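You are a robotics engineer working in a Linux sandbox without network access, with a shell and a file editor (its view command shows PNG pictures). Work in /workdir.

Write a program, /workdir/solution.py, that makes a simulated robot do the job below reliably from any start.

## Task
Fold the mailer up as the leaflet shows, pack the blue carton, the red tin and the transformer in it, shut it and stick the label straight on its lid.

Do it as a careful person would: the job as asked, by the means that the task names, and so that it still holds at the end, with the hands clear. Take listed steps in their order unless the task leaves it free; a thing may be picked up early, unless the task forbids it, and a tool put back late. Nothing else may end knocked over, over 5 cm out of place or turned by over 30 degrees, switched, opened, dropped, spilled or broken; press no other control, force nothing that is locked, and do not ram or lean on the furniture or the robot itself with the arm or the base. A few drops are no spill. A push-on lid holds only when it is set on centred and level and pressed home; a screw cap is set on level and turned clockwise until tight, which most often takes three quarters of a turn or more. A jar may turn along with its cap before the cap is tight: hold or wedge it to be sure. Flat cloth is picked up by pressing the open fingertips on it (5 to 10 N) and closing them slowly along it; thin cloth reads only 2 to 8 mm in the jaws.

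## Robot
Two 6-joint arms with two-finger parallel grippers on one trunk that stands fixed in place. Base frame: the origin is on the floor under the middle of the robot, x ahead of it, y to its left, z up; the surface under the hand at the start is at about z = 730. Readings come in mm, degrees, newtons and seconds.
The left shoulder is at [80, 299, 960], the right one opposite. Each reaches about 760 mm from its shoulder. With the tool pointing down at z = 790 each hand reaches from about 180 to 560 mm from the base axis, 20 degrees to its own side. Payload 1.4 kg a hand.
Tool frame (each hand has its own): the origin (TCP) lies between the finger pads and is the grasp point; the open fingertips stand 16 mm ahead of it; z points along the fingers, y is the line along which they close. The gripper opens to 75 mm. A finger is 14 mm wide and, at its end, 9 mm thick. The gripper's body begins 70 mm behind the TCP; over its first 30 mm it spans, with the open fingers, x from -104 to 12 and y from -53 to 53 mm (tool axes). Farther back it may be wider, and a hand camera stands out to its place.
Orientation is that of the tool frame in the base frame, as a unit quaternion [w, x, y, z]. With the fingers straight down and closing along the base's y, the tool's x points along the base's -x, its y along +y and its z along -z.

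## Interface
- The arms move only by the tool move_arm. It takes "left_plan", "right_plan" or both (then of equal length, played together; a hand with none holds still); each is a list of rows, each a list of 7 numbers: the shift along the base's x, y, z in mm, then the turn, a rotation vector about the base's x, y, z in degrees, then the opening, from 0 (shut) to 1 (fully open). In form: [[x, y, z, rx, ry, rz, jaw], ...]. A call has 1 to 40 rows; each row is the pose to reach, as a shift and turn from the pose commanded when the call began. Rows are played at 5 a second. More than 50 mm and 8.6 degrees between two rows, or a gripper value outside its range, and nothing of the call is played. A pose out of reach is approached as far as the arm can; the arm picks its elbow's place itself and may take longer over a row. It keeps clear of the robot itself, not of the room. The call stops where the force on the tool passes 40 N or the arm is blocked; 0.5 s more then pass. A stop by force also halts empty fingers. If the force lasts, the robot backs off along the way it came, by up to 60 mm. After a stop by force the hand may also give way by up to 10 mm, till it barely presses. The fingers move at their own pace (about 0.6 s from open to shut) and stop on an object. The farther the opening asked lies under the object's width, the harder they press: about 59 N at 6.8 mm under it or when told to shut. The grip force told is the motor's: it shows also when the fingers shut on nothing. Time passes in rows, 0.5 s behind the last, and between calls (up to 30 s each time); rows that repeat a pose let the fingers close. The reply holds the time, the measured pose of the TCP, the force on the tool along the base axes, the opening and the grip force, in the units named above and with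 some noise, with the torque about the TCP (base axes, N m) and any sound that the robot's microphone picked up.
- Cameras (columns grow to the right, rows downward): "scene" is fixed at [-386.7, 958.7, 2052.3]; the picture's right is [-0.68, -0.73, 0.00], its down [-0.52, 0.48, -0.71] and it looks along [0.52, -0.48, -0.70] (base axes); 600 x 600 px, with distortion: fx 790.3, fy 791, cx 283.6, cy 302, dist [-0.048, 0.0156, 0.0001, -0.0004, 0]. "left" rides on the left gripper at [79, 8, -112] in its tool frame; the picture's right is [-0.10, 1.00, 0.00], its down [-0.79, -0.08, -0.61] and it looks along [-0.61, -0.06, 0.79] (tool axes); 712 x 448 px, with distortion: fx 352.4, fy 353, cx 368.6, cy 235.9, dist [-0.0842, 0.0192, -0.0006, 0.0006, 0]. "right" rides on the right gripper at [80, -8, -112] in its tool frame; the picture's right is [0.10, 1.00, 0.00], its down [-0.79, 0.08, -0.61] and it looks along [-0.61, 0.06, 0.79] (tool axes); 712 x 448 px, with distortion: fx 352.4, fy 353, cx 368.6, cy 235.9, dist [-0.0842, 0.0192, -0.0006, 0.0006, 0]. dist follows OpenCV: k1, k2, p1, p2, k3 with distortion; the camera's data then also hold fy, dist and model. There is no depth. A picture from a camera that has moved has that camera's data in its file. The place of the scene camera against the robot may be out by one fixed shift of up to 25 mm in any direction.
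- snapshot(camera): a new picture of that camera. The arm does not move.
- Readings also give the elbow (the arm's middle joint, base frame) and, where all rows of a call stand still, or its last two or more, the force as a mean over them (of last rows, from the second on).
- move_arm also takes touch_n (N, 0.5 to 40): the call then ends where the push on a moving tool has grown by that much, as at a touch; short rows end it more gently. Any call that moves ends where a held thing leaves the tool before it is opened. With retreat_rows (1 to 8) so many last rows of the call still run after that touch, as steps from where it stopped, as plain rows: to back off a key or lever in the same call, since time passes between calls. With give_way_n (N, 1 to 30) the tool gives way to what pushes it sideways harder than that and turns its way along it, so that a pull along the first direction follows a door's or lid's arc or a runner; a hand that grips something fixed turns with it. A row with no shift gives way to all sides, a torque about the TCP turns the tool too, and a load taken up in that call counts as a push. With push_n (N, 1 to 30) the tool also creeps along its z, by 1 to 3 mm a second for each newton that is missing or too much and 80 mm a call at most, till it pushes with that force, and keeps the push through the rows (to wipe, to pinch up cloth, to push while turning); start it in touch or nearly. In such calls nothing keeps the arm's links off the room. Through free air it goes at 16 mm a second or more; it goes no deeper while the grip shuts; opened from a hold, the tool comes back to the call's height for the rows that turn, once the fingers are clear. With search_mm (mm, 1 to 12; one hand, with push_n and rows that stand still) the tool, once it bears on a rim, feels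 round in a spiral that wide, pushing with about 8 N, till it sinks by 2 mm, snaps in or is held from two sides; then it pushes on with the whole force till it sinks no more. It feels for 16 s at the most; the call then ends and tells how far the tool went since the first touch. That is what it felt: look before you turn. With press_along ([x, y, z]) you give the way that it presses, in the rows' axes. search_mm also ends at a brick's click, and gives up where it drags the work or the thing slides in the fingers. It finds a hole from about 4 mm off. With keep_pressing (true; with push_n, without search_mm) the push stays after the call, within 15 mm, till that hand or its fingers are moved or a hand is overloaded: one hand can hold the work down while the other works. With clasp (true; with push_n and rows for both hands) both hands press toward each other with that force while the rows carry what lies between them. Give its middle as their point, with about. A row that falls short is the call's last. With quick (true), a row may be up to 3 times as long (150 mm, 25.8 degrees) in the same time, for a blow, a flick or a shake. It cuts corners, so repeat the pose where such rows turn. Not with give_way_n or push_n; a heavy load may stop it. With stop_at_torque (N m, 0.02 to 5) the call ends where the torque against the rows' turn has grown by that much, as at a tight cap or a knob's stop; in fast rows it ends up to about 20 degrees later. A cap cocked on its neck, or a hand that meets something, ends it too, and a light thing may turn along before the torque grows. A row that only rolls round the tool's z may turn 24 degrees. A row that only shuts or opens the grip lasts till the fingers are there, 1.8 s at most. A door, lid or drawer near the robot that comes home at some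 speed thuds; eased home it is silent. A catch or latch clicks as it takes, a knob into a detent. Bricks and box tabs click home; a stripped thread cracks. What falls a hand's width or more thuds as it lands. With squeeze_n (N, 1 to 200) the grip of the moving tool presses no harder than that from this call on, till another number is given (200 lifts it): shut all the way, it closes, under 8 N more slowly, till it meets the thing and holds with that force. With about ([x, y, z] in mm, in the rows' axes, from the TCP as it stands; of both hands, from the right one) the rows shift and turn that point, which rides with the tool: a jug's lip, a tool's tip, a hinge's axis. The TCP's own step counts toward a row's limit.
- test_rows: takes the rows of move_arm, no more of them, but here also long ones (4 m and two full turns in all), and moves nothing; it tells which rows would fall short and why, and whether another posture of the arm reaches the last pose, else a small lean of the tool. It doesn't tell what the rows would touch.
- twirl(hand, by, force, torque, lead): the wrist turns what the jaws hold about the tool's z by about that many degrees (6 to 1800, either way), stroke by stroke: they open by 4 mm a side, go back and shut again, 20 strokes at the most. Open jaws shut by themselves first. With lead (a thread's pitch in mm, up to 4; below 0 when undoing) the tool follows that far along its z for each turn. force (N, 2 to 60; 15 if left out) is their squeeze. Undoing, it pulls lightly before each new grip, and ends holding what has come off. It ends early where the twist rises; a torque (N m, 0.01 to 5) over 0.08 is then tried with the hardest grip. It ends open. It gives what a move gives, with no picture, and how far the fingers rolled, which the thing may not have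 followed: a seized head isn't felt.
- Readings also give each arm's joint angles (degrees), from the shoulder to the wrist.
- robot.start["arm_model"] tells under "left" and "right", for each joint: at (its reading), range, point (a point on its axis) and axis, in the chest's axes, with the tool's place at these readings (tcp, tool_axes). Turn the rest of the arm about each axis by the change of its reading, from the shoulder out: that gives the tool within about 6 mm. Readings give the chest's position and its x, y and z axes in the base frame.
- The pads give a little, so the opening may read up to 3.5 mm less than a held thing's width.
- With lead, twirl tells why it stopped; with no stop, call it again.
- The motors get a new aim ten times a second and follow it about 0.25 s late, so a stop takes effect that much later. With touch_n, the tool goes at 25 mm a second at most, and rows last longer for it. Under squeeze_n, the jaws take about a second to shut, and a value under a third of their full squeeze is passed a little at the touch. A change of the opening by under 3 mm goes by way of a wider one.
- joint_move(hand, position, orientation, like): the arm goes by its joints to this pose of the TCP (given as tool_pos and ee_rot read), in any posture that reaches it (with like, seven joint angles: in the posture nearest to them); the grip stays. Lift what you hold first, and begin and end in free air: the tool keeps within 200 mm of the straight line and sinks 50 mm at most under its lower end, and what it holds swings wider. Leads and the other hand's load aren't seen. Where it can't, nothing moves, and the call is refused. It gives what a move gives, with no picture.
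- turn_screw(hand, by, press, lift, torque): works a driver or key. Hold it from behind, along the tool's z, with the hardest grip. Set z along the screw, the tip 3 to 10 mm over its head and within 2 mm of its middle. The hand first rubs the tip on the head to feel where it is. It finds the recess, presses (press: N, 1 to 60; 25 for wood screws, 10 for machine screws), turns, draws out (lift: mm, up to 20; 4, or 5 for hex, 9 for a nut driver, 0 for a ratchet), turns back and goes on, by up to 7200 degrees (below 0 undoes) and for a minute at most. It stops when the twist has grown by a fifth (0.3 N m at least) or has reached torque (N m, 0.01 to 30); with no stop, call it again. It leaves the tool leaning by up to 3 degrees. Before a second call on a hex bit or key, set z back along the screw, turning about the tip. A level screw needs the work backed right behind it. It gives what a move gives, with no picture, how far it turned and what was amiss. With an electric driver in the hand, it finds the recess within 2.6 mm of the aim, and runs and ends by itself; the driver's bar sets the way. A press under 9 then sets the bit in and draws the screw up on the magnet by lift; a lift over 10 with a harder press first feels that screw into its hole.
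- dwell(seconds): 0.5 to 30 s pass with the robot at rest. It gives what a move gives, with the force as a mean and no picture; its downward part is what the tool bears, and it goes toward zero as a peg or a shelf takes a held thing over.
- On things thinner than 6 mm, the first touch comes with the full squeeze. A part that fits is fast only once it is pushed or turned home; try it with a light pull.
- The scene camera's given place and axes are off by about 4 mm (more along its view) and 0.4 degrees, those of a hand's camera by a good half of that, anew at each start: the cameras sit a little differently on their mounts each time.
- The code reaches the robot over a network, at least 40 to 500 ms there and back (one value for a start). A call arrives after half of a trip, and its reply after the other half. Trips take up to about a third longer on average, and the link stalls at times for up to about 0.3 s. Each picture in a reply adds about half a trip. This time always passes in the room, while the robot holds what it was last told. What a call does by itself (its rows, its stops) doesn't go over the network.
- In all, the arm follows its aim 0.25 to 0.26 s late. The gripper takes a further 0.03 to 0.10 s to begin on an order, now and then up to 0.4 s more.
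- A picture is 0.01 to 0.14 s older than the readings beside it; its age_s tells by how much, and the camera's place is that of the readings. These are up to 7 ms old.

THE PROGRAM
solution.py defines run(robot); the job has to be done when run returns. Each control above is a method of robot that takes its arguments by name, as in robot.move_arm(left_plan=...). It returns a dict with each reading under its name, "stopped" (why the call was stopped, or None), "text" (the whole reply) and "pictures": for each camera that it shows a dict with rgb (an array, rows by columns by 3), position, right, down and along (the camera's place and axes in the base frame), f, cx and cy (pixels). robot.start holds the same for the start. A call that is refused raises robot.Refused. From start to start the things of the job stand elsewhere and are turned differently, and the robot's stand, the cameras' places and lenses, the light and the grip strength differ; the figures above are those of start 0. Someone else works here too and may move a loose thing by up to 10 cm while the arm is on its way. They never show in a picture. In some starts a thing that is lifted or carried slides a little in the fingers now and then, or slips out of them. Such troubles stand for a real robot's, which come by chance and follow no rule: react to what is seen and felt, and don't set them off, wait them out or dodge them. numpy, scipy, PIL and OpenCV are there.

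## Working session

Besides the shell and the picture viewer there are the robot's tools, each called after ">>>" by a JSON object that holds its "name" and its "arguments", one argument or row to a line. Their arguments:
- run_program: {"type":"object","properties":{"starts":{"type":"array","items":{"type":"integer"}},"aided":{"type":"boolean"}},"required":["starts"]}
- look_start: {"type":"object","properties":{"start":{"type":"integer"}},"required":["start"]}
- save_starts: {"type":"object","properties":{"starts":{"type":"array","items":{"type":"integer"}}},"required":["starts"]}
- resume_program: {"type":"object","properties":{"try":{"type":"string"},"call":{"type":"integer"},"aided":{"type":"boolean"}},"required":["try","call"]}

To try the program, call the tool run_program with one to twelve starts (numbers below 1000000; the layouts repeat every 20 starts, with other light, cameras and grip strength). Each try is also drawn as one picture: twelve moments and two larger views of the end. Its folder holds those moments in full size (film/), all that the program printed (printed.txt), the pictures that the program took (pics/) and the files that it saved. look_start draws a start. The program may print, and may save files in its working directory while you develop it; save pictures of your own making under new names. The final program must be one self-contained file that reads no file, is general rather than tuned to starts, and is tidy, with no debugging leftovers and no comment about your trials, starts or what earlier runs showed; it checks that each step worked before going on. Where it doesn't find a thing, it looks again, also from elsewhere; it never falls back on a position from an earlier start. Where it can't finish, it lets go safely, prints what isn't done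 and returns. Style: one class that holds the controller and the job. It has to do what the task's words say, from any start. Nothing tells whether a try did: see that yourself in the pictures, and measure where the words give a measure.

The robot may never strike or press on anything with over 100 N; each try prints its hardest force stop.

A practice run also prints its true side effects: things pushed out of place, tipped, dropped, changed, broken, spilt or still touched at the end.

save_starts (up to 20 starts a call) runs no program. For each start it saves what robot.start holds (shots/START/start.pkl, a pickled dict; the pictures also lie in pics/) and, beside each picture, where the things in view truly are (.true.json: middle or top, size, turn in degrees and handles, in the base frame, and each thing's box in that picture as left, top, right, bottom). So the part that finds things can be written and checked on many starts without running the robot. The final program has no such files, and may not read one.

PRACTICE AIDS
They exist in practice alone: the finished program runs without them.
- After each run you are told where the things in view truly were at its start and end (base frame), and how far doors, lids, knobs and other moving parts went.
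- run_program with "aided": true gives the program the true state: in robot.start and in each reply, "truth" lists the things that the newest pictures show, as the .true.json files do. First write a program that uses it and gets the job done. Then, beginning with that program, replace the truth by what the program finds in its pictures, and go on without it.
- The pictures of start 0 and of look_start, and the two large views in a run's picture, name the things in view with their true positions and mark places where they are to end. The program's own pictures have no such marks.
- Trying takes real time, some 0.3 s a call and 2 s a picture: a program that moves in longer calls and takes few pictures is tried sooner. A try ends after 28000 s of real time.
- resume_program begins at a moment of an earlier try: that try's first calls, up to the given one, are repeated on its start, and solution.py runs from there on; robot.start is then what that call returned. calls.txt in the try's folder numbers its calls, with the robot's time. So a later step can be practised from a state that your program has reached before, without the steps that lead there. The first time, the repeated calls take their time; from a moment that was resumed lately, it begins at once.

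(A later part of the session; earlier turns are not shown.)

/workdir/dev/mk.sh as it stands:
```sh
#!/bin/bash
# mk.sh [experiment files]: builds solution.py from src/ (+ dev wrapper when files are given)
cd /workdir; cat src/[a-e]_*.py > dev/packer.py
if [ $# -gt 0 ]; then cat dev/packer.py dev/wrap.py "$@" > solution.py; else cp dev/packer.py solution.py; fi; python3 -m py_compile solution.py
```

```bash
cd /workdir && wc -l solution.py && python -c "import ast;ast.parse(open('solution.py').read())" && cp solution.py /tmp/sol_before.py && sh dev/mk.sh && cmp solution.py /tmp/sol_before.py && echo same && grep -n "Dev\|truth\|open(" solution.py | head; rm -rf dev/src_117; cp -r src dev/src_117; cp solution.py dev/solution_117.py
```

```text
1813 solution.py
same
```

>>> {"name": "run_program", "arguments": {
  "starts": [84,111,115,81,82,83,85,87,89,94,97,100]
}}

```text
start 84: the program ran to its end; ended at 1101 s after 472 calls; force stops 0; side effects: none; picture: runs/117_start84/film.png
truly, at the start (base frame, mm): mailer middle [374.0, 165.0, 742.0], turned -90.0 degrees; blue carton middle [579.0, 379.0, 752.0], turned 161.0 degrees; mailer inside top [378.0, 165.0, 744.0], turned -90.0 degrees; red tin middle [667.0, 456.0, 749.0], turned 16.0 degrees; transformer middle [441.0, 494.0, 752.0], turned 135.0 degrees; label middle [542.0, -110.0, 816.0], turned -90.0 degrees; mailer right front ear middle [287.0, 49.0, 742.0], turned to -0.0 degrees (shut 90.0, open 0.0); mailer left inner wall middle [374.0, 352.0, 742.0], turned to -0.0 degrees (shut 90.0, open 0.0); mailer right wall top middle [374.0, 10.0, 742.0], turned to -0.0 degrees (shut 90.0, open 0.0); mailer right outer wall middle [374.0, 42.0, 742.0], turned to 0.0 degrees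 (shut 90.0, open 0.0); mailer right inner wall middle [374.0, -22.0, 742.0], turned to -0.0 degrees (shut 90.0, open 0.0); mailer left wall top middle [374.0, 320.0, 742.0], turned to -0.0 degrees (shut 90.0, open 0.0); mailer left front ear middle [287.0, 281.0, 742.0], turned to -0.0 degrees (shut 90.0, open 0.0); mailer left outer wall middle [374.0, 287.0, 742.0], turned to 0.0 degrees (shut 90.0, open 0.0); mailer front wall middle [286.0, 165.0, 742.0], turned to 0.0 degrees (shut 90.0, open 0.0); mailer right back ear middle [461.0, 49.0, 742.0], turned to 0.0 degrees (shut 90.0, open 0.0)
truly, at the end (base frame, mm): mailer middle [383.0, 165.0, 742.0], turned -86.0 degrees; label middle [386.0, 142.0, 800.0], turned -85.0 degrees; mailer left wall top middle [377.0, 255.0, 800.0], turned to 92.3 degrees (shut 90.0, open 0.0); mailer left outer wall middle [377.0, 259.0, 772.0], turned to 89.5 degrees (shut 90.0, open 0.0); mailer left lid wing middle [377.0, 247.0, 777.0], turned to 89.8 degrees (shut 90.0, open 0.0); mailer lid middle [383.0, 165.0, 798.0], turned to 91.1 degrees (shut 90.0, open 0.0); mailer front wall middle [322.0, 161.0, 771.0], turned to 86.2 degrees (shut 90.0, open 0.0); mailer tuck flap middle [326.0, 162.0, 770.0], turned to 88.3 degrees (shut 90.0, open 0.0); mailer back wall middle [441.0, 169.0, 772.0], turned to 91.2 degrees (shut 90.0, open 0.0); mailer right wall top middle [389.0, 75.0, 801.0], turned to 90.0 degrees (shut 90.0, open 0.0); packing board middle [444.0, 165.0, 735.0], turned -90.0 degrees; mailer right lid wing middle [388.0, 84.0, 777.0], turned to 91.0 degrees (shut 90.0, open 0.0); mailer right front ear middle [354.0, 73.0, 772.0], turned to 89.5 degrees (shut 90.0, open 0.0); mailer right inner wall middle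 [388.0, 79.0, 772.0], turned to 89.3 degrees (shut 90.0, open 0.0); mailer right outer wall middle [389.0, 72.0, 772.0], turned to 89.5 degrees (shut 90.0, open 0.0); label feeder middle [580.0, -110.0, 778.0], turned -90.0 degrees
truly, parts that move: mailer right front ear turns from 90 (shut) to 0 (open) degrees: -0 at the start, -13.1 to 162.4 on the way, 89.5 at the end; mailer left inner wall turns from 90 (shut) to 0 (open) degrees: -0 at the start, -0 to 109.8 on the way, 87 at the end; mailer right wall top turns from 90 (shut) to 0 (open) degrees: -0 at the start, -0 to 98.5 on the way, 90 at the end; mailer right outer wall turns from 90 (shut) to 0 (open) degrees: 0 at the start, 0 to 90.5 on the way, 89.5 at the end; mailer right inner wall turns from 90 (shut) to 0 (open) degrees: -0 at the start, -0 to 111.8 on the way, 89.3 at the end; mailer left wall top turns from 90 (shut) to 0 (open) degrees: -0 at the start, -0 to 98.6 on the way, 92.3 at the end; mailer left front ear turns from 90 (shut) to 0 (open) degrees: -0 at the start, -13.1 to 168 on the way, 89.5 at the end; mailer left outer wall turns from 90 (shut) to 0 (open) degrees: 0 at the start, -1 to 90.5 on the way, 89.5 at the end
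The mailer is folded, packed, shut and labelled.

start 111: the program ran to its end; ended at 976 s after 487 calls; force stops 0; side effects: none; picture: runs/117_start111/film.png
truly, at the start (base frame, mm): mailer middle [320.0, 52.0, 742.0], turned -90.0 degrees; blue carton middle [589.0, 184.0, 752.0], turned 92.0 degrees; mailer inside top [324.0, 52.0, 744.0], turned -90.0 degrees; red tin middle [608.0, 373.0, 750.0], turned 89.0 degrees; transformer middle [467.0, 248.0, 752.0], turned 26.0 degrees; label middle [489.0, -223.0, 816.0], turned -90.0 degrees; mailer left inner wall middle [319.0, 239.0, 742.0], turned to -0.0 degrees (shut 90.0, open 0.0); mailer right front ear middle [233.0, -64.0, 742.0], turned to -0.0 degrees (shut 90.0, open 0.0); mailer right outer wall middle [320.0, -71.0, 742.0], turned to 0.0 degrees (shut 90.0, open 0.0); mailer left wall top middle [319.0, 207.0, 742.0], turned to -0.0 degrees (shut 90.0, open 0.0); mailer front wall middle [232.0, 52.0, 742.0], turned to 0.0 degrees (shut 90.0, open 0.0); mailer right wall top middle [320.0, -103.0, 742.0], turned to -0.0 degrees (shut 90.0, open 0.0); mailer left outer wall middle [319.0, 174.0, 742.0], turned to 0.0 degrees (shut 90.0, open 0.0); mailer left back ear middle [406.0, 168.0, 742.0], turned to 0.0 degrees (shut 90.0, open 0.0); mailer right inner wall middle [320.0, -135.0, 742.0], turned to -0.0 degrees (shut 90.0, open 0.0); mailer right back ear middle [407.0, -64.0, 742.0], turned to 0.0 degrees (shut 90.0, open 0.0)
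truly, at the end (base frame, mm): mailer middle [363.0, 43.0, 742.0], turned -86.0 degrees; label middle [362.0, 28.0, 800.0], turned -87.0 degrees; mailer left wall top middle [357.0, 133.0, 800.0], turned to 90.5 degrees (shut 90.0, open 0.0); mailer left outer wall middle [357.0, 137.0, 772.0], turned to 89.5 degrees (shut 90.0, open 0.0); mailer left lid wing middle [358.0, 125.0, 777.0], turned to 89.5 degrees (shut 90.0, open 0.0); mailer left inner wall middle [358.0, 129.0, 772.0], turned to 88.8 degrees (shut 90.0, open 0.0); mailer right wall top middle [369.0, -47.0, 800.0], turned to 90.4 degrees (shut 90.0, open 0.0); mailer right front ear middle [334.0, -49.0, 772.0], turned to 89.5 degrees (shut 90.0, open 0.0); label feeder middle [527.0, -222.0, 778.0], turned -90.0 degrees; mailer right outer wall middle [369.0, -50.0, 772.0], turned to 89.5 degrees (shut 90.0, open 0.0); mailer right inner wall middle [369.0, -43.0, 772.0], turned to 88.9 degrees (shut 90.0, open 0.0); mailer right lid wing middle [368.0, -38.0, 777.0], turned to 92.0 degrees (shut 90.0, open 0.0); cable reeler supply drum middle [70.0, 680.0, 1030.0], turned to 0.0 degrees (shut 0.0, open 360.0); mailer lid middle [363.0, 43.0, 798.0], turned to 91.0 degrees (shut 90.0, open 0.0); mailer front wall middle [302.0, 39.0, 771.0], turned to 86.0 degrees (shut 90.0, open 0.0); mailer tuck flap middle [307.0, 40.0, 770.0], turned to 88.5 degrees (shut 90.0, open 0.0)
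truly, parts that move: mailer left inner wall turns from 90 (shut) to 0 (open) degrees: -0 at the start, -0 to 110.9 on the way, 88.8 at the end; mailer right front ear turns from 90 (shut) to 0 (open) degrees: -0 at the start, -14.5 to 164.1 on the way, 89.5 at the end; mailer right outer wall turns from 90 (shut) to 0 (open) degrees: 0 at the start, 0 to 90.5 on the way, 89.5 at the end; mailer left wall top turns from 90 (shut) to 0 (open) degrees: -0 at the start, -0 to 96.5 on the way, 90.5 at the end; mailer front wall turns from 90 (shut) to 0 (open) degrees: 0 at the start, 0 to 143.2 on the way, 86 at the end; mailer right wall top turns from 90 (shut) to 0 (open) degrees: -0 at the start, -0 to 97.9 on the way, 90.4 at the end; mailer left outer wall turns from 90 (shut) to 0 (open) degrees: 0 at the start, -1.5 to 90.6 on the way, 89.5 at the end; mailer left back ear turns from 90 (shut) to 0 (open) degrees: 0 at the start, -1.5 to 165.3 on the way, 89.5 at the end
The mailer is folded, packed, shut and labelled.

start 115: the program ran to its end; ended at 1085 s after 503 calls; force stops 0; side effects: none; picture: runs/117_start115/film.png
truly, at the start (base frame, mm): mailer middle [328.0, 75.0, 742.0], turned -92.0 degrees; blue carton middle [359.0, 373.0, 752.0], turned 130.0 degrees; mailer inside top [332.0, 75.0, 744.0], turned -92.0 degrees; red tin middle [617.0, 345.0, 751.0], turned 80.0 degrees; transformer middle [453.0, 263.0, 752.0], turned -63.0 degrees; label middle [489.0, -205.0, 816.0], turned -92.0 degrees; mailer right front ear middle [238.0, -39.0, 742.0], turned to -0.0 degrees (shut 90.0, open 0.0); mailer left inner wall middle [333.0, 261.0, 742.0], turned to -0.0 degrees (shut 90.0, open 0.0); mailer left wall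 top middle [333.0, 229.0, 742.0], turned to -0.0 degrees (shut 90.0, open 0.0); mailer right outer wall middle [325.0, -48.0, 742.0], turned to 0.0 degrees (shut 90.0, open 0.0); mailer right wall top middle [324.0, -80.0, 742.0], turned to -0.0 degrees (shut 90.0, open 0.0); mailer left outer wall middle [332.0, 197.0, 742.0], turned to 0.0 degrees (shut 90.0, open 0.0); mailer right inner wall middle [323.0, -112.0, 742.0], turned to -0.0 degrees (shut 90.0, open 0.0); mailer left front ear middle [245.0, 193.0, 742.0], turned to -0.0 degrees (shut 90.0, open 0.0); mailer front wall middle [241.0, 77.0, 742.0], turned to 0.0 degrees (shut 90.0, open 0.0); mailer left back ear middle [418.0, 188.0, 742.0], turned to 0.0 degrees (shut 90.0, open 0.0)
truly, at the end (base frame, mm): mailer middle [366.0, 63.0, 742.0], turned -84.0 degrees; label middle [369.0, 48.0, 800.0], turned -85.0 degrees; mailer left wall top middle [357.0, 152.0, 800.0], turned to 92.1 degrees (shut 90.0, open 0.0); mailer left outer wall middle [357.0, 156.0, 772.0], turned to 89.5 degrees (shut 90.0, open 0.0); mailer left lid wing middle [358.0, 144.0, 777.0], turned to 89.5 degrees (shut 90.0, open 0.0); mailer left inner wall middle [358.0, 149.0, 772.0], turned to 87.2 degrees (shut 90.0, open 0.0); label feeder middle [527.0, -206.0, 778.0], turned -92.0 degrees; mailer right wall top middle [376.0, -27.0, 801.0], turned to 90.3 degrees (shut 90.0, open 0.0); mailer right front ear middle [341.0, -30.0, 772.0], turned to 89.5 degrees (shut 90.0, open 0.0); mailer right outer wall middle [376.0, -30.0, 772.0], turned to 89.5 degrees (shut 90.0, open 0.0); mailer lid middle [367.0, 63.0, 798.0], turned to 91.0 degrees (shut 90.0, open 0.0); mailer right inner wall middle [375.0, -23.0, 772.0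], turned to 89.0 degrees (shut 90.0, open 0.0); mailer right lid wing middle [375.0, -18.0, 777.0], turned to 91.9 degrees (shut 90.0, open 0.0); mailer front wall middle [306.0, 57.0, 771.0], turned to 86.2 degrees (shut 90.0, open 0.0); mailer tuck flap middle [310.0, 57.0, 770.0], turned to 88.5 degrees (shut 90.0, open 0.0); cable reeler supply drum middle [70.0, 680.0, 1030.0], turned to 0.0 degrees (shut 0.0, open 360.0)
truly, parts that move: mailer right front ear turns from 90 (shut) to 0 (open) degrees: -0 at the start, -15.6 to 162.6 on the way, 89.5 at the end; mailer left inner wall turns from 90 (shut) to 0 (open) degrees: -0 at the start, -0 to 103.2 on the way, 87.2 at the end; mailer left wall top turns from 90 (shut) to 0 (open) degrees: -0 at the start, -0 to 98.4 on the way, 92.1 at the end; mailer right outer wall turns from 90 (shut) to 0 (open) degrees: 0 at the start, 0 to 90.5 on the way, 89.5 at the end; mailer right wall top turns from 90 (shut) to 0 (open) degrees: -0 at the start, -0 to 98.7 on the way, 90.3 at the end; mailer left outer wall turns from 90 (shut) to 0 (open) degrees: 0 at the start, -0.8 to 90.5 on the way, 89.5 at the end; mailer right inner wall turns from 90 (shut) to 0 (open) degrees: -0 at the start, -0 to 100.4 on the way, 89 at the end; mailer left front ear turns from 90 (shut) to 0 (open) degrees: -0 at the start, -15.6 to 167.9 on the way, 89.5 at the end
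The mailer is folded, packed, shut and labelled.

start 81: the program ran to its end; ended at 904 s after 472 calls; force stops 0; side effects: none; picture: runs/117_start81/film.png
truly, at the start (base frame, mm): mailer middle [322.0, 124.0, 742.0], turned -91.0 degrees; blue carton middle [523.0, 427.0, 752.0], turned 141.0 degrees; mailer inside top [326.0, 124.0, 744.0], turned -91.0 degrees; red tin middle [412.0, 457.0, 751.0], turned -7.0 degrees; transformer middle [421.0, 387.0, 752.0], turned 139.0 degrees; label middle [486.0, -153.0, 816.0], turned -91.0 degrees; mailer left inner wall middle [324.0, 311.0, 742.0], turned to -0.0 degrees (shut 90.0, open 0.0); mailer right front ear middle [234.0, 9.0, 742.0], turned to -0.0 degrees (shut 90.0, open 0.0); mailer right outer wall middle [320.0, 1.0, 742.0], turned to 0.0 degrees (shut 90.0, open 0.0); mailer left wall top middle [324.0, 279.0, 742.0], turned to -0.0 degrees (shut 90.0, open 0.0); mailer right wall top middle [320.0, -31.0, 742.0], turned to -0.0 degrees (shut 90.0, open 0.0); mailer right inner wall middle [319.0, -63.0, 742.0], turned to -0.0 degrees (shut 90.0, open 0.0); mailer left outer wall middle [323.0, 246.0, 742.0], turned to 0.0 degrees (shut 90.0, open 0.0); mailer front wall middle [234.0, 125.0, 742.0], turned to 0.0 degrees (shut 90.0, open 0.0); mailer left back ear middle [410.0, 239.0, 742.0], turned to 0.0 degrees (shut 90.0, open 0.0); mailer right back ear middle [407.0, 7.0, 742.0], turned to 0.0 degrees (shut 90.0, open 0.0)
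truly, at the end (base frame, mm): mailer middle [359.0, 119.0, 742.0], turned -90.0 degrees; label middle [357.0, 103.0, 800.0], turned -91.0 degrees; mailer left wall top middle [359.0, 209.0, 800.0], turned to 93.1 degrees (shut 90.0, open 0.0); mailer left outer wall middle [359.0, 213.0, 772.0], turned to 89.5 degrees (shut 90.0, open 0.0); mailer left lid wing middle [359.0, 202.0, 777.0], turned to 88.9 degrees (shut 90.0, open 0.0); mailer left inner wall middle [359.0, 206.0, 772.0], turned to 86.2 degrees (shut 90.0, open 0.0); mailer lid middle [359.0, 119.0, 798.0], turned to 91.0 degrees (shut 90.0, open 0.0); mailer front wall middle [298.0, 120.0, 771.0], turned to 86.3 degrees (shut 90.0, open 0.0); mailer tuck flap middle [303.0, 120.0, 770.0], turned to 88.5 degrees (shut 90.0, open 0.0); mailer back wall middle [417.0, 119.0, 772.0], turned to 91.3 degrees (shut 90.0, open 0.0); label feeder middle [524.0, -153.0, 778.0], turned -91.0 degrees; packing board middle [392.0, 123.0, 735.0], turned -91.0 degrees; mailer right wall top middle [359.0, 29.0, 800.0], turned to 92.4 degrees (shut 90.0, open 0.0); mailer right lid wing middle [358.0, 38.0, 777.0], turned to 92.1 degrees (shut 90.0, open 0.0); mailer right front ear middle [324.0, 29.0, 772.0], turned to 89.5 degrees (shut 90.0, open 0.0); mailer right outer wall middle [359.0, 26.0, 772.0], turned to 89.5 degrees (shut 90.0, open 0.0)
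truly, parts that move: mailer left inner wall turns from 90 (shut) to 0 (open) degrees: -0 at the start, -0 to 100.8 on the way, 86.2 at the end; mailer right front ear turns from 90 (shut) to 0 (open) degrees: -0 at the start, -11.7 to 165.1 on the way, 89.5 at the end; mailer right outer wall turns from 90 (shut) to 0 (open) degrees: 0 at the start, 0 to 90.5 on the way, 89.5 at the end; mailer left wall top turns from 90 (shut) to 0 (open) degrees: -0 at the start, -0 to 98.5 on the way, 93.1 at the end; mailer right wall top turns from 90 (shut) to 0 (open) degrees: -0 at the start, -0 to 97.7 on the way, 92.4 at the end; mailer right inner wall turns from 90 (shut) to 0 (open) degrees: -0 at the start, -0 to 100.8 on the way, 86.9 at the end; mailer left outer wall turns from 90 (shut) to 0 (open) degrees: 0 at the start, -0.8 to 90.5 on the way, 89.5 at the end; mailer front wall turns from 90 (shut) to 0 (open) degrees: 0 at the start, 0 to 141.9 on the way, 86.3 at the end
The mailer is folded, packed, shut and labelled.

start 82: the program ran to its end; ended at 162 s after 117 calls; force stops 0; side effects: none; picture: runs/117_start82/film.png
truly, at the start (base frame, mm): mailer middle [324.0, 65.0, 742.0], turned -90.0 degrees; blue carton middle [536.0, 388.0, 752.0], turned 103.0 degrees; mailer inside top [328.0, 65.0, 744.0], turned -90.0 degrees; red tin middle [633.0, 372.0, 746.0], turned 26.0 degrees; transformer middle [583.0, 181.0, 752.0], turned -119.0 degrees; label middle [492.0, -210.0, 816.0], turned -90.0 degrees; mailer right front ear middle [237.0, -51.0, 742.0], turned to -0.0 degrees (shut 90.0, open 0.0); mailer left inner wall middle [324.0, 252.0, 742.0], turned to -0.0 degrees (shut 90.0, open 0.0); mailer left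 wall top middle [324.0, 220.0, 742.0], turned to -0.0 degrees (shut 90.0, open 0.0); mailer right outer wall middle [324.0, -58.0, 742.0], turned to 0.0 degrees (shut 90.0, open 0.0); mailer left outer wall middle [324.0, 187.0, 742.0], turned to 0.0 degrees (shut 90.0, open 0.0); mailer right wall top middle [324.0, -90.0, 742.0], turned to -0.0 degrees (shut 90.0, open 0.0); mailer right inner wall middle [324.0, -122.0, 742.0], turned to -0.0 degrees (shut 90.0, open 0.0); mailer left front ear middle [237.0, 181.0, 742.0], turned to -0.0 degrees (shut 90.0, open 0.0); mailer front wall middle [236.0, 65.0, 742.0], turned to 0.0 degrees (shut 90.0, open 0.0); mailer left back ear middle [411.0, 181.0, 742.0], turned to 0.0 degrees (shut 90.0, open 0.0)
truly, at the end (base frame, mm): mailer middle [325.0, 65.0, 743.0], turned -90.0 degrees; blue carton middle [536.0, 388.0, 752.0], turned 103.0 degrees; mailer inside top [329.0, 65.0, 744.0], turned -90.0 degrees; red tin middle [633.0, 372.0, 746.0], turned 26.0 degrees; transformer middle [583.0, 181.0, 752.0], turned -119.0 degrees; label middle [492.0, -210.0, 816.0], turned -90.0 degrees; mailer left inner wall middle [326.0, 252.0, 743.0], turned to -0.0 degrees (shut 90.0, open 0.0); mailer left wall top middle [325.0, 220.0, 743.0], turned to -0.0 degrees (shut 90.0, open 0.0); mailer left front ear middle [239.0, 181.0, 743.0], turned to 0.0 degrees (shut 90.0, open 0.0); mailer right inner wall middle [324.0, -122.0, 743.0], turned to -0.0 degrees (shut 90.0, open 0.0); mailer left outer wall middle [325.0, 187.0, 743.0], turned to 0.0 degrees (shut 90.0, open 0.0); mailer right wall top middle [324.0, -90.0, 743.0], turned to -0.0 degrees (shut 90.0, open 0.0); mailer left back ear middle [412.0, 181.0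, 743.0], turned to 0.1 degrees (shut 90.0, open 0.0); mailer right outer wall middle [325.0, -58.0, 743.0], turned to 0.0 degrees (shut 90.0, open 0.0); mailer right front ear middle [238.0, -51.0, 743.0], turned to 0.0 degrees (shut 90.0, open 0.0); label feeder middle [530.0, -210.0, 778.0], turned -90.0 degrees
truly, parts that move: mailer right front ear turns from 90 (shut) to 0 (open) degrees: -0 at the start, -0 to -0 on the way, 0 at the end; mailer left inner wall turns from 90 (shut) to 0 (open) degrees: -0 at the start, -0 to -0 on the way, -0 at the end; mailer left wall top turns from 90 (shut) to 0 (open) degrees: -0 at the start, -0 to -0 on the way, -0 at the end; mailer right outer wall turns from 90 (shut) to 0 (open) degrees: 0 at the start, 0 to 0 on the way, 0 at the end; mailer left outer wall turns from 90 (shut) to 0 (open) degrees: 0 at the start, 0 to 0 on the way, 0 at the end; mailer right wall top turns from 90 (shut) to 0 (open) degrees: -0 at the start, -0 to -0 on the way, -0 at the end; mailer right inner wall turns from 90 (shut) to 0 (open) degrees: -0 at the start, -0 to -0 on the way, -0 at the end; mailer left front ear turns from 90 (shut) to 0 (open) degrees: -0 at the start, -0 to -0 on the way, 0 at the end
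Stopped: a pose was out of reach. Not done: the front wall, the back wall, the right ears, the right wall, the left wall, packing the goods, the lid's wings, the tuck flap, shutting the lid, the label.

start 83: the program ran to its end; ended at 951 s after 449 calls; force stops 0; side effects: none; picture: runs/117_start83/film.png
truly, at the start (base frame, mm): mailer middle [422.0, 54.0, 742.0], turned -89.0 degrees; blue carton middle [658.0, 344.0, 752.0], turned -112.0 degrees; mailer inside top [426.0, 54.0, 744.0], turned -89.0 degrees; red tin middle [689.0, 246.0, 751.0], turned 155.0 degrees; transformer middle [472.0, 356.0, 752.0], turned 133.0 degrees; label middle [595.0, -218.0, 816.0], turned -89.0 degrees; mailer right front ear middle [337.0, -63.0, 742.0], turned to -0.0 degrees (shut 90.0, open 0.0); mailer front wall middle [334.0, 53.0, 742.0], turned to 0.0 degrees (shut 90.0, open 0.0); mailer right outer wall middle [424.0, -68.0, 742.0], turned to 0.0 degrees (shut 90.0, open 0.0); mailer right wall top middle [425.0, -100.0, 742.0], turned to -0.0 degrees (shut 90.0, open 0.0); mailer left inner wall middle [419.0, 241.0, 742.0], turned to -0.0 degrees (shut 90.0, open 0.0); mailer left wall top middle [419.0, 209.0, 742.0], turned to -0.0 degrees (shut 90.0, open 0.0); mailer right inner wall middle [425.0, -132.0, 742.0], turned to -0.0 degrees (shut 90.0, open 0.0); mailer left front ear middle [333.0, 169.0, 742.0], turned to -0.0 degrees (shut 90.0, open 0.0); mailer left outer wall middle [420.0, 177.0, 742.0], turned to 0.0 degrees (shut 90.0, open 0.0); mailer right back ear middle [511.0, -60.0, 742.0], turned to 0.0 degrees (shut 90.0, open 0.0)
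truly, at the end (base frame, mm): mailer middle [434.0, 49.0, 742.0], turned -85.0 degrees; label middle [437.0, 33.0, 800.0], turned -85.0 degrees; mailer left wall top middle [426.0, 139.0, 800.0], turned to 92.1 degrees (shut 90.0, open 0.0); cable reeler supply drum middle [170.0, 680.0, 1030.0], turned to 0.0 degrees (shut 0.0, open 360.0); mailer left outer wall middle [426.0, 143.0, 772.0], turned to 89.5 degrees (shut 90.0, open 0.0); mailer left inner wall middle [426.0, 135.0, 772.0], turned to 87.2 degrees (shut 90.0, open 0.0); mailer left lid wing middle [427.0, 131.0, 777.0], turned to 91.3 degrees (shut 90.0, open 0.0); mailer right front ear middle [407.0, -43.0, 772.0], turned to 89.5 degrees (shut 90.0, open 0.0); mailer right wall top middle [442.0, -40.0, 801.0], turned to 88.7 degrees (shut 90.0, open 0.0); mailer right outer wall middle [442.0, -44.0, 772.0], turned to 89.5 degrees (shut 90.0, open 0.0); mailer right lid wing middle [441.0, -33.0, 777.0], turned to 88.9 degrees (shut 90.0, open 0.0); mailer right inner wall middle [442.0, -37.0, 772.0], turned to 90.6 degrees (shut 90.0, open 0.0); mailer front wall middle [373.0, 44.0, 771.0], turned to 86.2 degrees (shut 90.0, open 0.0); mailer lid middle [434.0, 49.0, 798.0], turned to 91.0 degrees (shut 90.0, open 0.0); mailer tuck flap middle [378.0, 44.0, 770.0], turned to 88.5 degrees (shut 90.0, open 0.0); label feeder middle [633.0, -217.0, 778.0], turned -89.0 degrees
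truly, parts that move: mailer right front ear turns from 90 (shut) to 0 (open) degrees: -0 at the start, -16 to 161.4 on the way, 89.5 at the end; mailer front wall turns from 90 (shut) to 0 (open) degrees: 0 at the start, 0 to 143.7 on the way, 86.2 at the end; mailer right outer wall turns from 90 (shut) to 0 (open) degrees: 0 at the start, 0 to 90.5 on the way, 89.5 at the end; mailer right wall top turns from 90 (shut) to 0 (open) degrees: -0 at the start, -0 to 99.1 on the way, 88.7 at the end; mailer left inner wall turns from 90 (shut) to 0 (open) degrees: -0 at the start, -0 to 111.2 on the way, 87.2 at the end; mailer left wall top turns from 90 (shut) to 0 (open) degrees: -0 at the start, -0 to 97.9 on the way, 92.1 at the end; mailer right inner wall turns from 90 (shut) to 0 (open) degrees: -0 at the start, -0 to 112.4 on the way, 90.6 at the end; mailer left front ear turns from 90 (shut) to 0 (open) degrees: -0 at the start, -16 to 167.7 on the way, 89.5 at the end
The mailer is folded, packed, shut and labelled.

start 85: the program ran to its end; ended at 1004 s after 460 calls; force stops 0; side effects: none; picture: runs/117_start85/film.png
truly, at the start (base frame, mm): mailer middle [324.0, 165.0, 742.0], turned -90.0 degrees; blue carton middle [615.0, 507.0, 751.0], turned 129.0 degrees; mailer inside top [328.0, 165.0, 744.0], turned -90.0 degrees; red tin middle [530.0, 402.0, 751.0], turned -77.0 degrees; transformer middle [606.0, 383.0, 752.0], turned -90.0 degrees; label middle [492.0, -110.0, 816.0], turned -90.0 degrees; mailer right front ear middle [237.0, 49.0, 742.0], turned to -0.0 degrees (shut 90.0, open 0.0); mailer right outer wall middle [324.0, 42.0, 742.0], turned to 0.0 degrees (shut 90.0, open 0.0); mailer right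 wall top middle [324.0, 10.0, 742.0], turned to -0.0 degrees (shut 90.0, open 0.0); mailer right inner wall middle [324.0, -22.0, 742.0], turned to -0.0 degrees (shut 90.0, open 0.0); mailer left front ear middle [237.0, 281.0, 742.0], turned to -0.0 degrees (shut 90.0, open 0.0); mailer left inner wall middle [324.0, 352.0, 742.0], turned to -0.0 degrees (shut 90.0, open 0.0); mailer left wall top middle [324.0, 320.0, 742.0], turned to -0.0 degrees (shut 90.0, open 0.0); mailer left outer wall middle [324.0, 288.0, 742.0], turned to 0.0 degrees (shut 90.0, open 0.0); mailer right back ear middle [411.0, 49.0, 742.0], turned to 0.0 degrees (shut 90.0, open 0.0); mailer front wall middle [236.0, 165.0, 742.0], turned to 0.0 degrees (shut 90.0, open 0.0)
truly, at the end (base frame, mm): mailer middle [367.0, 159.0, 742.0], turned -87.0 degrees; label middle [364.0, 142.0, 800.0], turned -87.0 degrees; mailer left wall top middle [362.0, 249.0, 800.0], turned to 91.9 degrees (shut 90.0, open 0.0); mailer left outer wall middle [362.0, 253.0, 772.0], turned to 89.5 degrees (shut 90.0, open 0.0); mailer left lid wing middle [363.0, 241.0, 777.0], turned to 88.9 degrees (shut 90.0, open 0.0); mailer lid middle [367.0, 159.0, 798.0], turned to 91.0 degrees (shut 90.0, open 0.0); mailer front wall middle [306.0, 156.0, 771.0], turned to 85.7 degrees (shut 90.0, open 0.0); mailer tuck flap middle [310.0, 156.0, 770.0], turned to 88.5 degrees (shut 90.0, open 0.0); mailer back wall middle [425.0, 162.0, 772.0], turned to 91.3 degrees (shut 90.0, open 0.0); packing board middle [394.0, 165.0, 735.0], turned -90.0 degrees; mailer right wall top middle [371.0, 69.0, 801.0], turned to 89.8 degrees (shut 90.0, open 0.0); mailer right lid wing middle [371.0, 77.0, 777.0], turned to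 90.8 degrees (shut 90.0, open 0.0); mailer right front ear middle [336.0, 67.0, 772.0], turned to 89.5 degrees (shut 90.0, open 0.0); mailer right inner wall middle [371.0, 73.0, 772.0], turned to 89.5 degrees (shut 90.0, open 0.0); mailer right outer wall middle [371.0, 66.0, 772.0], turned to 89.5 degrees (shut 90.0, open 0.0); label feeder middle [530.0, -110.0, 778.0], turned -90.0 degrees
truly, parts that move: mailer right front ear turns from 90 (shut) to 0 (open) degrees: -0 at the start, -11 to 161.1 on the way, 89.5 at the end; mailer right outer wall turns from 90 (shut) to 0 (open) degrees: 0 at the start, 0 to 90.5 on the way, 89.5 at the end; mailer right wall top turns from 90 (shut) to 0 (open) degrees: -0 at the start, -0.1 to 98.4 on the way, 89.8 at the end; mailer right inner wall turns from 90 (shut) to 0 (open) degrees: -0 at the start, -0 to 104.3 on the way, 89.5 at the end; mailer left front ear turns from 90 (shut) to 0 (open) degrees: -0 at the start, -11 to 161.9 on the way, 89.5 at the end; mailer left inner wall turns from 90 (shut) to 0 (open) degrees: -0 at the start, -0 to 101.3 on the way, 87.4 at the end; mailer left wall top turns from 90 (shut) to 0 (open) degrees: -0 at the start, -0 to 93.7 on the way, 91.9 at the end; mailer left outer wall turns from 90 (shut) to 0 (open) degrees: 0 at the start, -0.9 to 90.6 on the way, 89.5 at the end
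The mailer is folded, packed, shut and labelled.

start 87: the program ran to its end; ended at 1135 s after 497 calls; force stops 0; side effects: none; picture: runs/117_start87/film.png
truly, at the start (base frame, mm): mailer middle [325.0, 71.0, 742.0], turned -90.0 degrees; blue carton middle [372.0, 384.0, 752.0], turned 138.0 degrees; mailer inside top [329.0, 71.0, 744.0], turned -90.0 degrees; red tin middle [474.0, 295.0, 751.0], turned -3.0 degrees; transformer middle [623.0, 374.0, 748.0], turned 20.0 degrees; label middle [494.0, -203.0, 816.0], turned -90.0 degrees; mailer right front ear middle [239.0, -45.0, 742.0], turned to -0.0 degrees (shut 90.0, open 0.0); mailer right outer wall middle [325.0, -51.0, 742.0], turned to 0.0 degrees (shut 90.0, open 0.0); mailer right wall top middle [325.0, -84.0, 742.0], turned to -0.0 degrees (shut 90.0, open 0.0); mailer right inner wall middle [325.0, -115.0, 742.0], turned to -0.0 degrees (shut 90.0, open 0.0); mailer front wall middle [237.0, 71.0, 742.0], turned to 0.0 degrees (shut 90.0, open 0.0); mailer right back ear middle [412.0, -45.0, 742.0], turned to 0.0 degrees (shut 90.0, open 0.0); mailer left inner wall middle [325.0, 258.0, 742.0], turned to -0.0 degrees (shut 90.0, open 0.0); mailer left wall top middle [325.0, 226.0, 742.0], turned to -0.0 degrees (shut 90.0, open 0.0); packing board middle [395.0, 71.0, 735.0], turned -90.0 degrees; mailer left outer wall middle [325.0, 194.0, 742.0], turned to 0.0 degrees (shut 90.0, open 0.0)
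truly, at the end (base frame, mm): mailer middle [369.0, 71.0, 742.0], turned -88.0 degrees; label middle [370.0, 60.0, 800.0], turned -89.0 degrees; mailer left wall top middle [366.0, 161.0, 801.0], turned to 89.7 degrees (shut 90.0, open 0.0); mailer left outer wall middle [366.0, 165.0, 772.0], turned to 89.5 degrees (shut 90.0, open 0.0); mailer left lid wing middle [366.0, 153.0, 777.0], turned to 90.6 degrees (shut 90.0, open 0.0); mailer left inner wall middle [366.0, 158.0, 772.0], turned to 89.6 degrees (shut 90.0, open 0.0); label feeder middle [532.0, -203.0, 778.0], turned -90.0 degrees; mailer right wall top middle [371.0, -19.0, 800.0], turned to 92.3 degrees (shut 90.0, open 0.0); mailer lid middle [369.0, 71.0, 798.0], turned to 91.0 degrees (shut 90.0, open 0.0); mailer right front ear middle [336.0, -20.0, 772.0], turned to 89.5 degrees (shut 90.0, open 0.0); mailer right outer wall middle [371.0, -22.0, 772.0], turned to 89.5 degrees (shut 90.0, open 0.0); mailer front wall middle [308.0, 69.0, 771.0], turned to 85.9 degrees (shut 90.0, open 0.0); mailer tuck flap middle [312.0, 70.0, 770.0], turned to 88.5 degrees (shut 90.0, open 0.0); mailer right inner wall middle [371.0, -15.0, 772.0], turned to 87.0 degrees (shut 90.0, open 0.0); mailer right lid wing middle [371.0, -10.0, 777.0], turned to 91.1 degrees (shut 90.0, open 0.0); cable reeler supply drum middle [70.0, 680.0, 1030.0], turned to 0.0 degrees (shut 0.0, open 360.0)
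truly, parts that move: mailer right front ear turns from 90 (shut) to 0 (open) degrees: -0 at the start, -16.2 to 166.6 on the way, 89.5 at the end; mailer right outer wall turns from 90 (shut) to 0 (open) degrees: 0 at the start, 0 to 90.5 on the way, 89.5 at the end; mailer right wall top turns from 90 (shut) to 0 (open) degrees: -0 at the start, -0 to 98.8 on the way, 92.3 at the end; mailer right inner wall turns from 90 (shut) to 0 (open) degrees: -0 at the start, -0 to 104.2 on the way, 87 at the end; mailer front wall turns from 90 (shut) to 0 (open) degrees: 0 at the start, 0 to 143.8 on the way, 85.9 at the end; mailer right back ear turns from 90 (shut) to 0 (open) degrees: 0 at the start, -0.7 to 158 on the way, 89.5 at the end; mailer left inner wall turns from 90 (shut) to 0 (open) degrees: -0 at the start, -0 to 110.1 on the way, 89.6 at the end; mailer left wall top turns from 90 (shut) to 0 (open) degrees: -0 at the start, -0 to 98.1 on the way, 89.7 at the end
The mailer is folded, packed, shut and labelled.

start 89: the program ran to its end; ended at 938 s after 475 calls; force stops 0; side effects: none; picture: runs/117_start89/film.png
truly, at the start (base frame, mm): mailer middle [324.0, 65.0, 742.0], turned -90.0 degrees; blue carton middle [545.0, 303.0, 752.0], turned 91.0 degrees; mailer inside top [328.0, 65.0, 744.0], turned -90.0 degrees; red tin middle [370.0, 329.0, 751.0], turned -144.0 degrees; transformer middle [545.0, 369.0, 752.0], turned 177.0 degrees; label middle [492.0, -210.0, 816.0], turned -90.0 degrees; mailer right front ear middle [237.0, -51.0, 742.0], turned to -0.0 degrees (shut 90.0, open 0.0); mailer left inner wall middle [324.0, 252.0, 742.0], turned to -0.0 degrees (shut 90.0, open 0.0); mailer right outer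 wall middle [324.0, -58.0, 742.0], turned to 0.0 degrees (shut 90.0, open 0.0); mailer right wall top middle [324.0, -90.0, 742.0], turned to -0.0 degrees (shut 90.0, open 0.0); mailer left wall top middle [324.0, 220.0, 742.0], turned to -0.0 degrees (shut 90.0, open 0.0); mailer right inner wall middle [324.0, -122.0, 742.0], turned to -0.0 degrees (shut 90.0, open 0.0); mailer front wall middle [236.0, 65.0, 742.0], turned to 0.0 degrees (shut 90.0, open 0.0); mailer left outer wall middle [324.0, 187.0, 742.0], turned to 0.0 degrees (shut 90.0, open 0.0); mailer left back ear middle [411.0, 181.0, 742.0], turned to 0.0 degrees (shut 90.0, open 0.0); mailer right back ear middle [411.0, -51.0, 742.0], turned to 0.0 degrees (shut 90.0, open 0.0)
truly, at the end (base frame, mm): mailer middle [355.0, 52.0, 742.0], turned -83.0 degrees; label middle [357.0, 35.0, 800.0], turned -84.0 degrees; mailer left wall top middle [345.0, 141.0, 800.0], turned to 92.1 degrees (shut 90.0, open 0.0); mailer left outer wall middle [345.0, 145.0, 772.0], turned to 89.5 degrees (shut 90.0, open 0.0); mailer left lid wing middle [346.0, 133.0, 777.0], turned to 89.7 degrees (shut 90.0, open 0.0); mailer left inner wall middle [345.0, 138.0, 772.0], turned to 87.2 degrees (shut 90.0, open 0.0); mailer right wall top middle [365.0, -38.0, 801.0], turned to 88.8 degrees (shut 90.0, open 0.0); mailer right front ear middle [331.0, -42.0, 772.0], turned to 89.5 degrees (shut 90.0, open 0.0); label feeder middle [530.0, -210.0, 778.0], turned -90.0 degrees; mailer right outer wall middle [366.0, -41.0, 772.0], turned to 89.5 degrees (shut 90.0, open 0.0); mailer right inner wall middle [365.0, -34.0, 772.0], turned to 90.5 degrees (shut 90.0, open 0.0); mailer right lid wing middle [364.0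, -30.0, 777.0], turned to 89.5 degrees (shut 90.0, open 0.0); cable reeler supply drum middle [70.0, 680.0, 1030.0], turned to 0.0 degrees (shut 0.0, open 360.0); mailer lid middle [355.0, 52.0, 798.0], turned to 91.0 degrees (shut 90.0, open 0.0); mailer front wall middle [295.0, 45.0, 771.0], turned to 86.3 degrees (shut 90.0, open 0.0); mailer tuck flap middle [299.0, 45.0, 770.0], turned to 88.5 degrees (shut 90.0, open 0.0)
truly, parts that move: mailer right front ear turns from 90 (shut) to 0 (open) degrees: -0 at the start, -17.1 to 163.5 on the way, 89.5 at the end; mailer left inner wall turns from 90 (shut) to 0 (open) degrees: -0 at the start, -0 to 111 on the way, 87.2 at the end; mailer right outer wall turns from 90 (shut) to 0 (open) degrees: 0 at the start, 0 to 90.5 on the way, 89.5 at the end; mailer right wall top turns from 90 (shut) to 0 (open) degrees: -0 at the start, -0 to 98.4 on the way, 88.8 at the end; mailer left wall top turns from 90 (shut) to 0 (open) degrees: -0 at the start, -0 to 98.4 on the way, 92.1 at the end; mailer right inner wall turns from 90 (shut) to 0 (open) degrees: -0 at the start, -0 to 111.2 on the way, 90.5 at the end; mailer front wall turns from 90 (shut) to 0 (open) degrees: 0 at the start, 0 to 144.1 on the way, 86.3 at the end; mailer left outer wall turns from 90 (shut) to 0 (open) degrees: 0 at the start, -1.3 to 90.5 on the way, 89.5 at the end
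The mailer is folded, packed, shut and labelled.

start 94: the program ran to its end; ended at 1027 s after 444 calls; force stops 0; side effects: none; picture: runs/117_start94/film.png
truly, at the start (base frame, mm): mailer middle [381.0, 110.0, 742.0], turned -90.0 degrees; blue carton middle [530.0, 422.0, 752.0], turned 21.0 degrees; mailer inside top [385.0, 110.0, 744.0], turned -90.0 degrees; red tin middle [639.0, 326.0, 751.0], turned 166.0 degrees; transformer middle [437.0, 393.0, 752.0], turned -165.0 degrees; label middle [551.0, -165.0, 816.0], turned -90.0 degrees; mailer right front ear middle [295.0, -7.0, 742.0], turned to -0.0 degrees (shut 90.0, open 0.0); mailer right outer wall middle [382.0, -13.0, 742.0], turned to 0.0 degrees (shut 90.0, open 0.0); mailer right wall top middle [382.0, -45.0, 742.0], turned to -0.0 degrees (shut 90.0, open 0.0); mailer right inner wall middle [382.0, -77.0, 742.0], turned to -0.0 degrees (shut 90.0, open 0.0); mailer front wall middle [294.0, 109.0, 742.0], turned to 0.0 degrees (shut 90.0, open 0.0); mailer left front ear middle [294.0, 225.0, 742.0], turned to -0.0 degrees (shut 90.0, open 0.0); mailer left wall top middle [381.0, 264.0, 742.0], turned to -0.0 degrees (shut 90.0, open 0.0); mailer left outer wall middle [381.0, 232.0, 742.0], turned to 0.0 degrees (shut 90.0, open 0.0); mailer left inner wall middle [380.0, 296.0, 742.0], turned to -0.0 degrees (shut 90.0, open 0.0); mailer right back ear middle [469.0, -6.0, 742.0], turned to 0.0 degrees (shut 90.0, open 0.0)
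truly, at the end (base frame, mm): mailer middle [391.0, 104.0, 742.0], turned -84.0 degrees; label middle [391.0, 88.0, 800.0], turned -84.0 degrees; mailer left wall top middle [381.0, 194.0, 800.0], turned to 91.4 degrees (shut 90.0, open 0.0); mailer left front ear middle [345.0, 190.0, 772.0], turned to 89.5 degrees (shut 90.0, open 0.0); mailer left outer wall middle [380.0, 197.0, 772.0], turned to 89.5 degrees (shut 90.0, open 0.0); mailer left lid wing middle [381.0, 186.0, 777.0], turned to 88.9 degrees (shut 90.0, open 0.0); mailer left inner wall middle [381.0, 190.0, 772.0], turned to 87.9 degrees (shut 90.0, open 0.0); mailer lid middle [391.0, 104.0, 798.0], turned to 91.0 degrees (shut 90.0, open 0.0); mailer front wall middle [330.0, 97.0, 771.0], turned to 84.8 degrees (shut 90.0, open 0.0); mailer tuck flap middle [335.0, 98.0, 770.0], turned to 88.5 degrees (shut 90.0, open 0.0); mailer back wall middle [449.0, 111.0, 772.0], turned to 91.3 degrees (shut 90.0, open 0.0); mailer right wall top middle [401.0, 15.0, 801.0], turned to 89.2 degrees (shut 90.0, open 0.0); mailer right front ear middle [366.0, 11.0, 772.0], turned to 89.5 degrees (shut 90.0, open 0.0); cable reeler supply drum middle [120.0, 730.0, 1030.0], turned to 0.0 degrees (shut 0.0, open 360.0); mailer right outer wall middle [401.0, 11.0, 772.0], turned to 89.5 degrees (shut 90.0, open 0.0); packing board middle [451.0, 110.0, 735.0], turned -90.0 degrees
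truly, parts that move: mailer right front ear turns from 90 (shut) to 0 (open) degrees: -0 at the start, -11.2 to 160.7 on the way, 89.5 at the end; mailer right outer wall turns from 90 (shut) to 0 (open) degrees: 0 at the start, 0 to 90.5 on the way, 89.5 at the end; mailer right wall top turns from 90 (shut) to 0 (open) degrees: -0 at the start, -0 to 98.2 on the way, 89.2 at the end; mailer right inner wall turns from 90 (shut) to 0 (open) degrees: -0 at the start, -0 to 105.8 on the way, 90.1 at the end; mailer front wall turns from 90 (shut) to 0 (open) degrees: 0 at the start, 0 to 141.7 on the way, 84.8 at the end; mailer left front ear turns from 90 (shut) to 0 (open) degrees: -0 at the start, -11.2 to 166 on the way, 89.5 at the end; mailer left wall top turns from 90 (shut) to 0 (open) degrees: -0 at the start, -0 to 93.5 on the way, 91.4 at the end; mailer left outer wall turns from 90 (shut) to 0 (open) degrees: 0 at the start, -1.1 to 90.5 on the way, 89.5 at the end
The mailer is folded, packed, shut and labelled.

start 97: the program ran to its end; ended at 546 s after 236 calls; force stops 0; side effects: none; picture: runs/117_start97/film.png
truly, at the start (base frame, mm): mailer middle [324.0, 165.0, 742.0], turned -90.0 degrees; blue carton middle [514.0, 473.0, 752.0], turned 150.0 degrees; mailer inside top [328.0, 165.0, 744.0], turned -90.0 degrees; red tin middle [600.0, 426.0, 751.0], turned 117.0 degrees; transformer middle [370.0, 425.0, 752.0], turned 119.0 degrees; label middle [492.0, -110.0, 816.0], turned -90.0 degrees; mailer right wall top middle [324.0, 10.0, 742.0], turned to -0.0 degrees (shut 90.0, open 0.0); mailer right front ear middle [237.0, 49.0, 742.0], turned to -0.0 degrees (shut 90.0, open 0.0); mailer right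 outer wall middle [324.0, 42.0, 742.0], turned to 0.0 degrees (shut 90.0, open 0.0); mailer right inner wall middle [324.0, -22.0, 742.0], turned to -0.0 degrees (shut 90.0, open 0.0); mailer right back ear middle [411.0, 49.0, 742.0], turned to 0.0 degrees (shut 90.0, open 0.0); mailer front wall middle [236.0, 165.0, 742.0], turned to 0.0 degrees (shut 90.0, open 0.0); mailer left front ear middle [237.0, 281.0, 742.0], turned to -0.0 degrees (shut 90.0, open 0.0); packing board middle [394.0, 165.0, 735.0], turned -90.0 degrees; mailer back wall middle [412.0, 165.0, 742.0], turned to -0.0 degrees (shut 90.0, open 0.0); mailer left outer wall middle [324.0, 287.0, 742.0], turned to 0.0 degrees (shut 90.0, open 0.0)
truly, at the end (base frame, mm): mailer middle [348.0, 171.0, 742.0], turned -93.0 degrees; blue carton middle [514.0, 473.0, 752.0], turned 150.0 degrees; mailer inside top [352.0, 171.0, 744.0], turned -93.0 degrees; red tin middle [600.0, 426.0, 751.0], turned 117.0 degrees; transformer middle [370.0, 433.0, 752.0], turned 118.0 degrees; label middle [492.0, -110.0, 816.0], turned -90.0 degrees; mailer left lid wing middle [417.0, 271.0, 859.0], turned to -1.1 degrees (shut 90.0, open 0.0); mailer tuck flap middle [415.0, 168.0, 940.0], turned to -0.0 degrees (shut 90.0, open 0.0); mailer left front ear middle [317.0, 260.0, 773.0], turned to 96.3 degrees (shut 90.0, open 0.0); mailer left inner wall middle [357.0, 358.0, 743.0], turned to -0.2 degrees (shut 90.0, open 0.0); mailer left wall top middle [356.0, 326.0, 743.0], turned to 0.2 degrees (shut 90.0, open 0.0); mailer left back ear middle [386.0, 258.0, 771.0], turned to 92.1 degrees (shut 90.0, open 0.0); mailer left outer wall middle [354.0, 293.0, 743.0], turned to 0.0 degrees (shut 90.0,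 open 0.0); mailer lid middle [412.0, 168.0, 858.0], turned to -0.6 degrees (shut 90.0, open 0.0); mailer front wall middle [286.0, 174.0, 771.0], turned to 84.2 degrees (shut 90.0, open 0.0); mailer back wall middle [408.0, 168.0, 772.0], turned to 88.0 degrees (shut 90.0, open 0.0)
truly, parts that move: mailer right wall top turns from 90 (shut) to 0 (open) degrees: -0 at the start, -0 to 96.9 on the way, 90 at the end; mailer right front ear turns from 90 (shut) to 0 (open) degrees: -0 at the start, -11.6 to 162.1 on the way, 89.5 at the end; mailer right outer wall turns from 90 (shut) to 0 (open) degrees: 0 at the start, 0 to 90.5 on the way, 89.5 at the end; mailer right inner wall turns from 90 (shut) to 0 (open) degrees: -0 at the start, -0 to 100.8 on the way, 89.3 at the end; mailer right back ear turns from 90 (shut) to 0 (open) degrees: 0 at the start, -0.6 to 159.2 on the way, 89.5 at the end; mailer front wall turns from 90 (shut) to 0 (open) degrees: 0 at the start, 0 to 141.9 on the way, 84.2 at the end; mailer left front ear turns from 90 (shut) to 0 (open) degrees: -0 at the start, -11.6 to 167.6 on the way, 96.3 at the end; mailer back wall turns from 90 (shut) to 0 (open) degrees: -0 at the start, -0 to 134.6 on the way, 88 at the end
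Stopped: the left side did not come up. Not done: the left wall, packing the goods, the lid's wings, the tuck flap, shutting the lid, the label.

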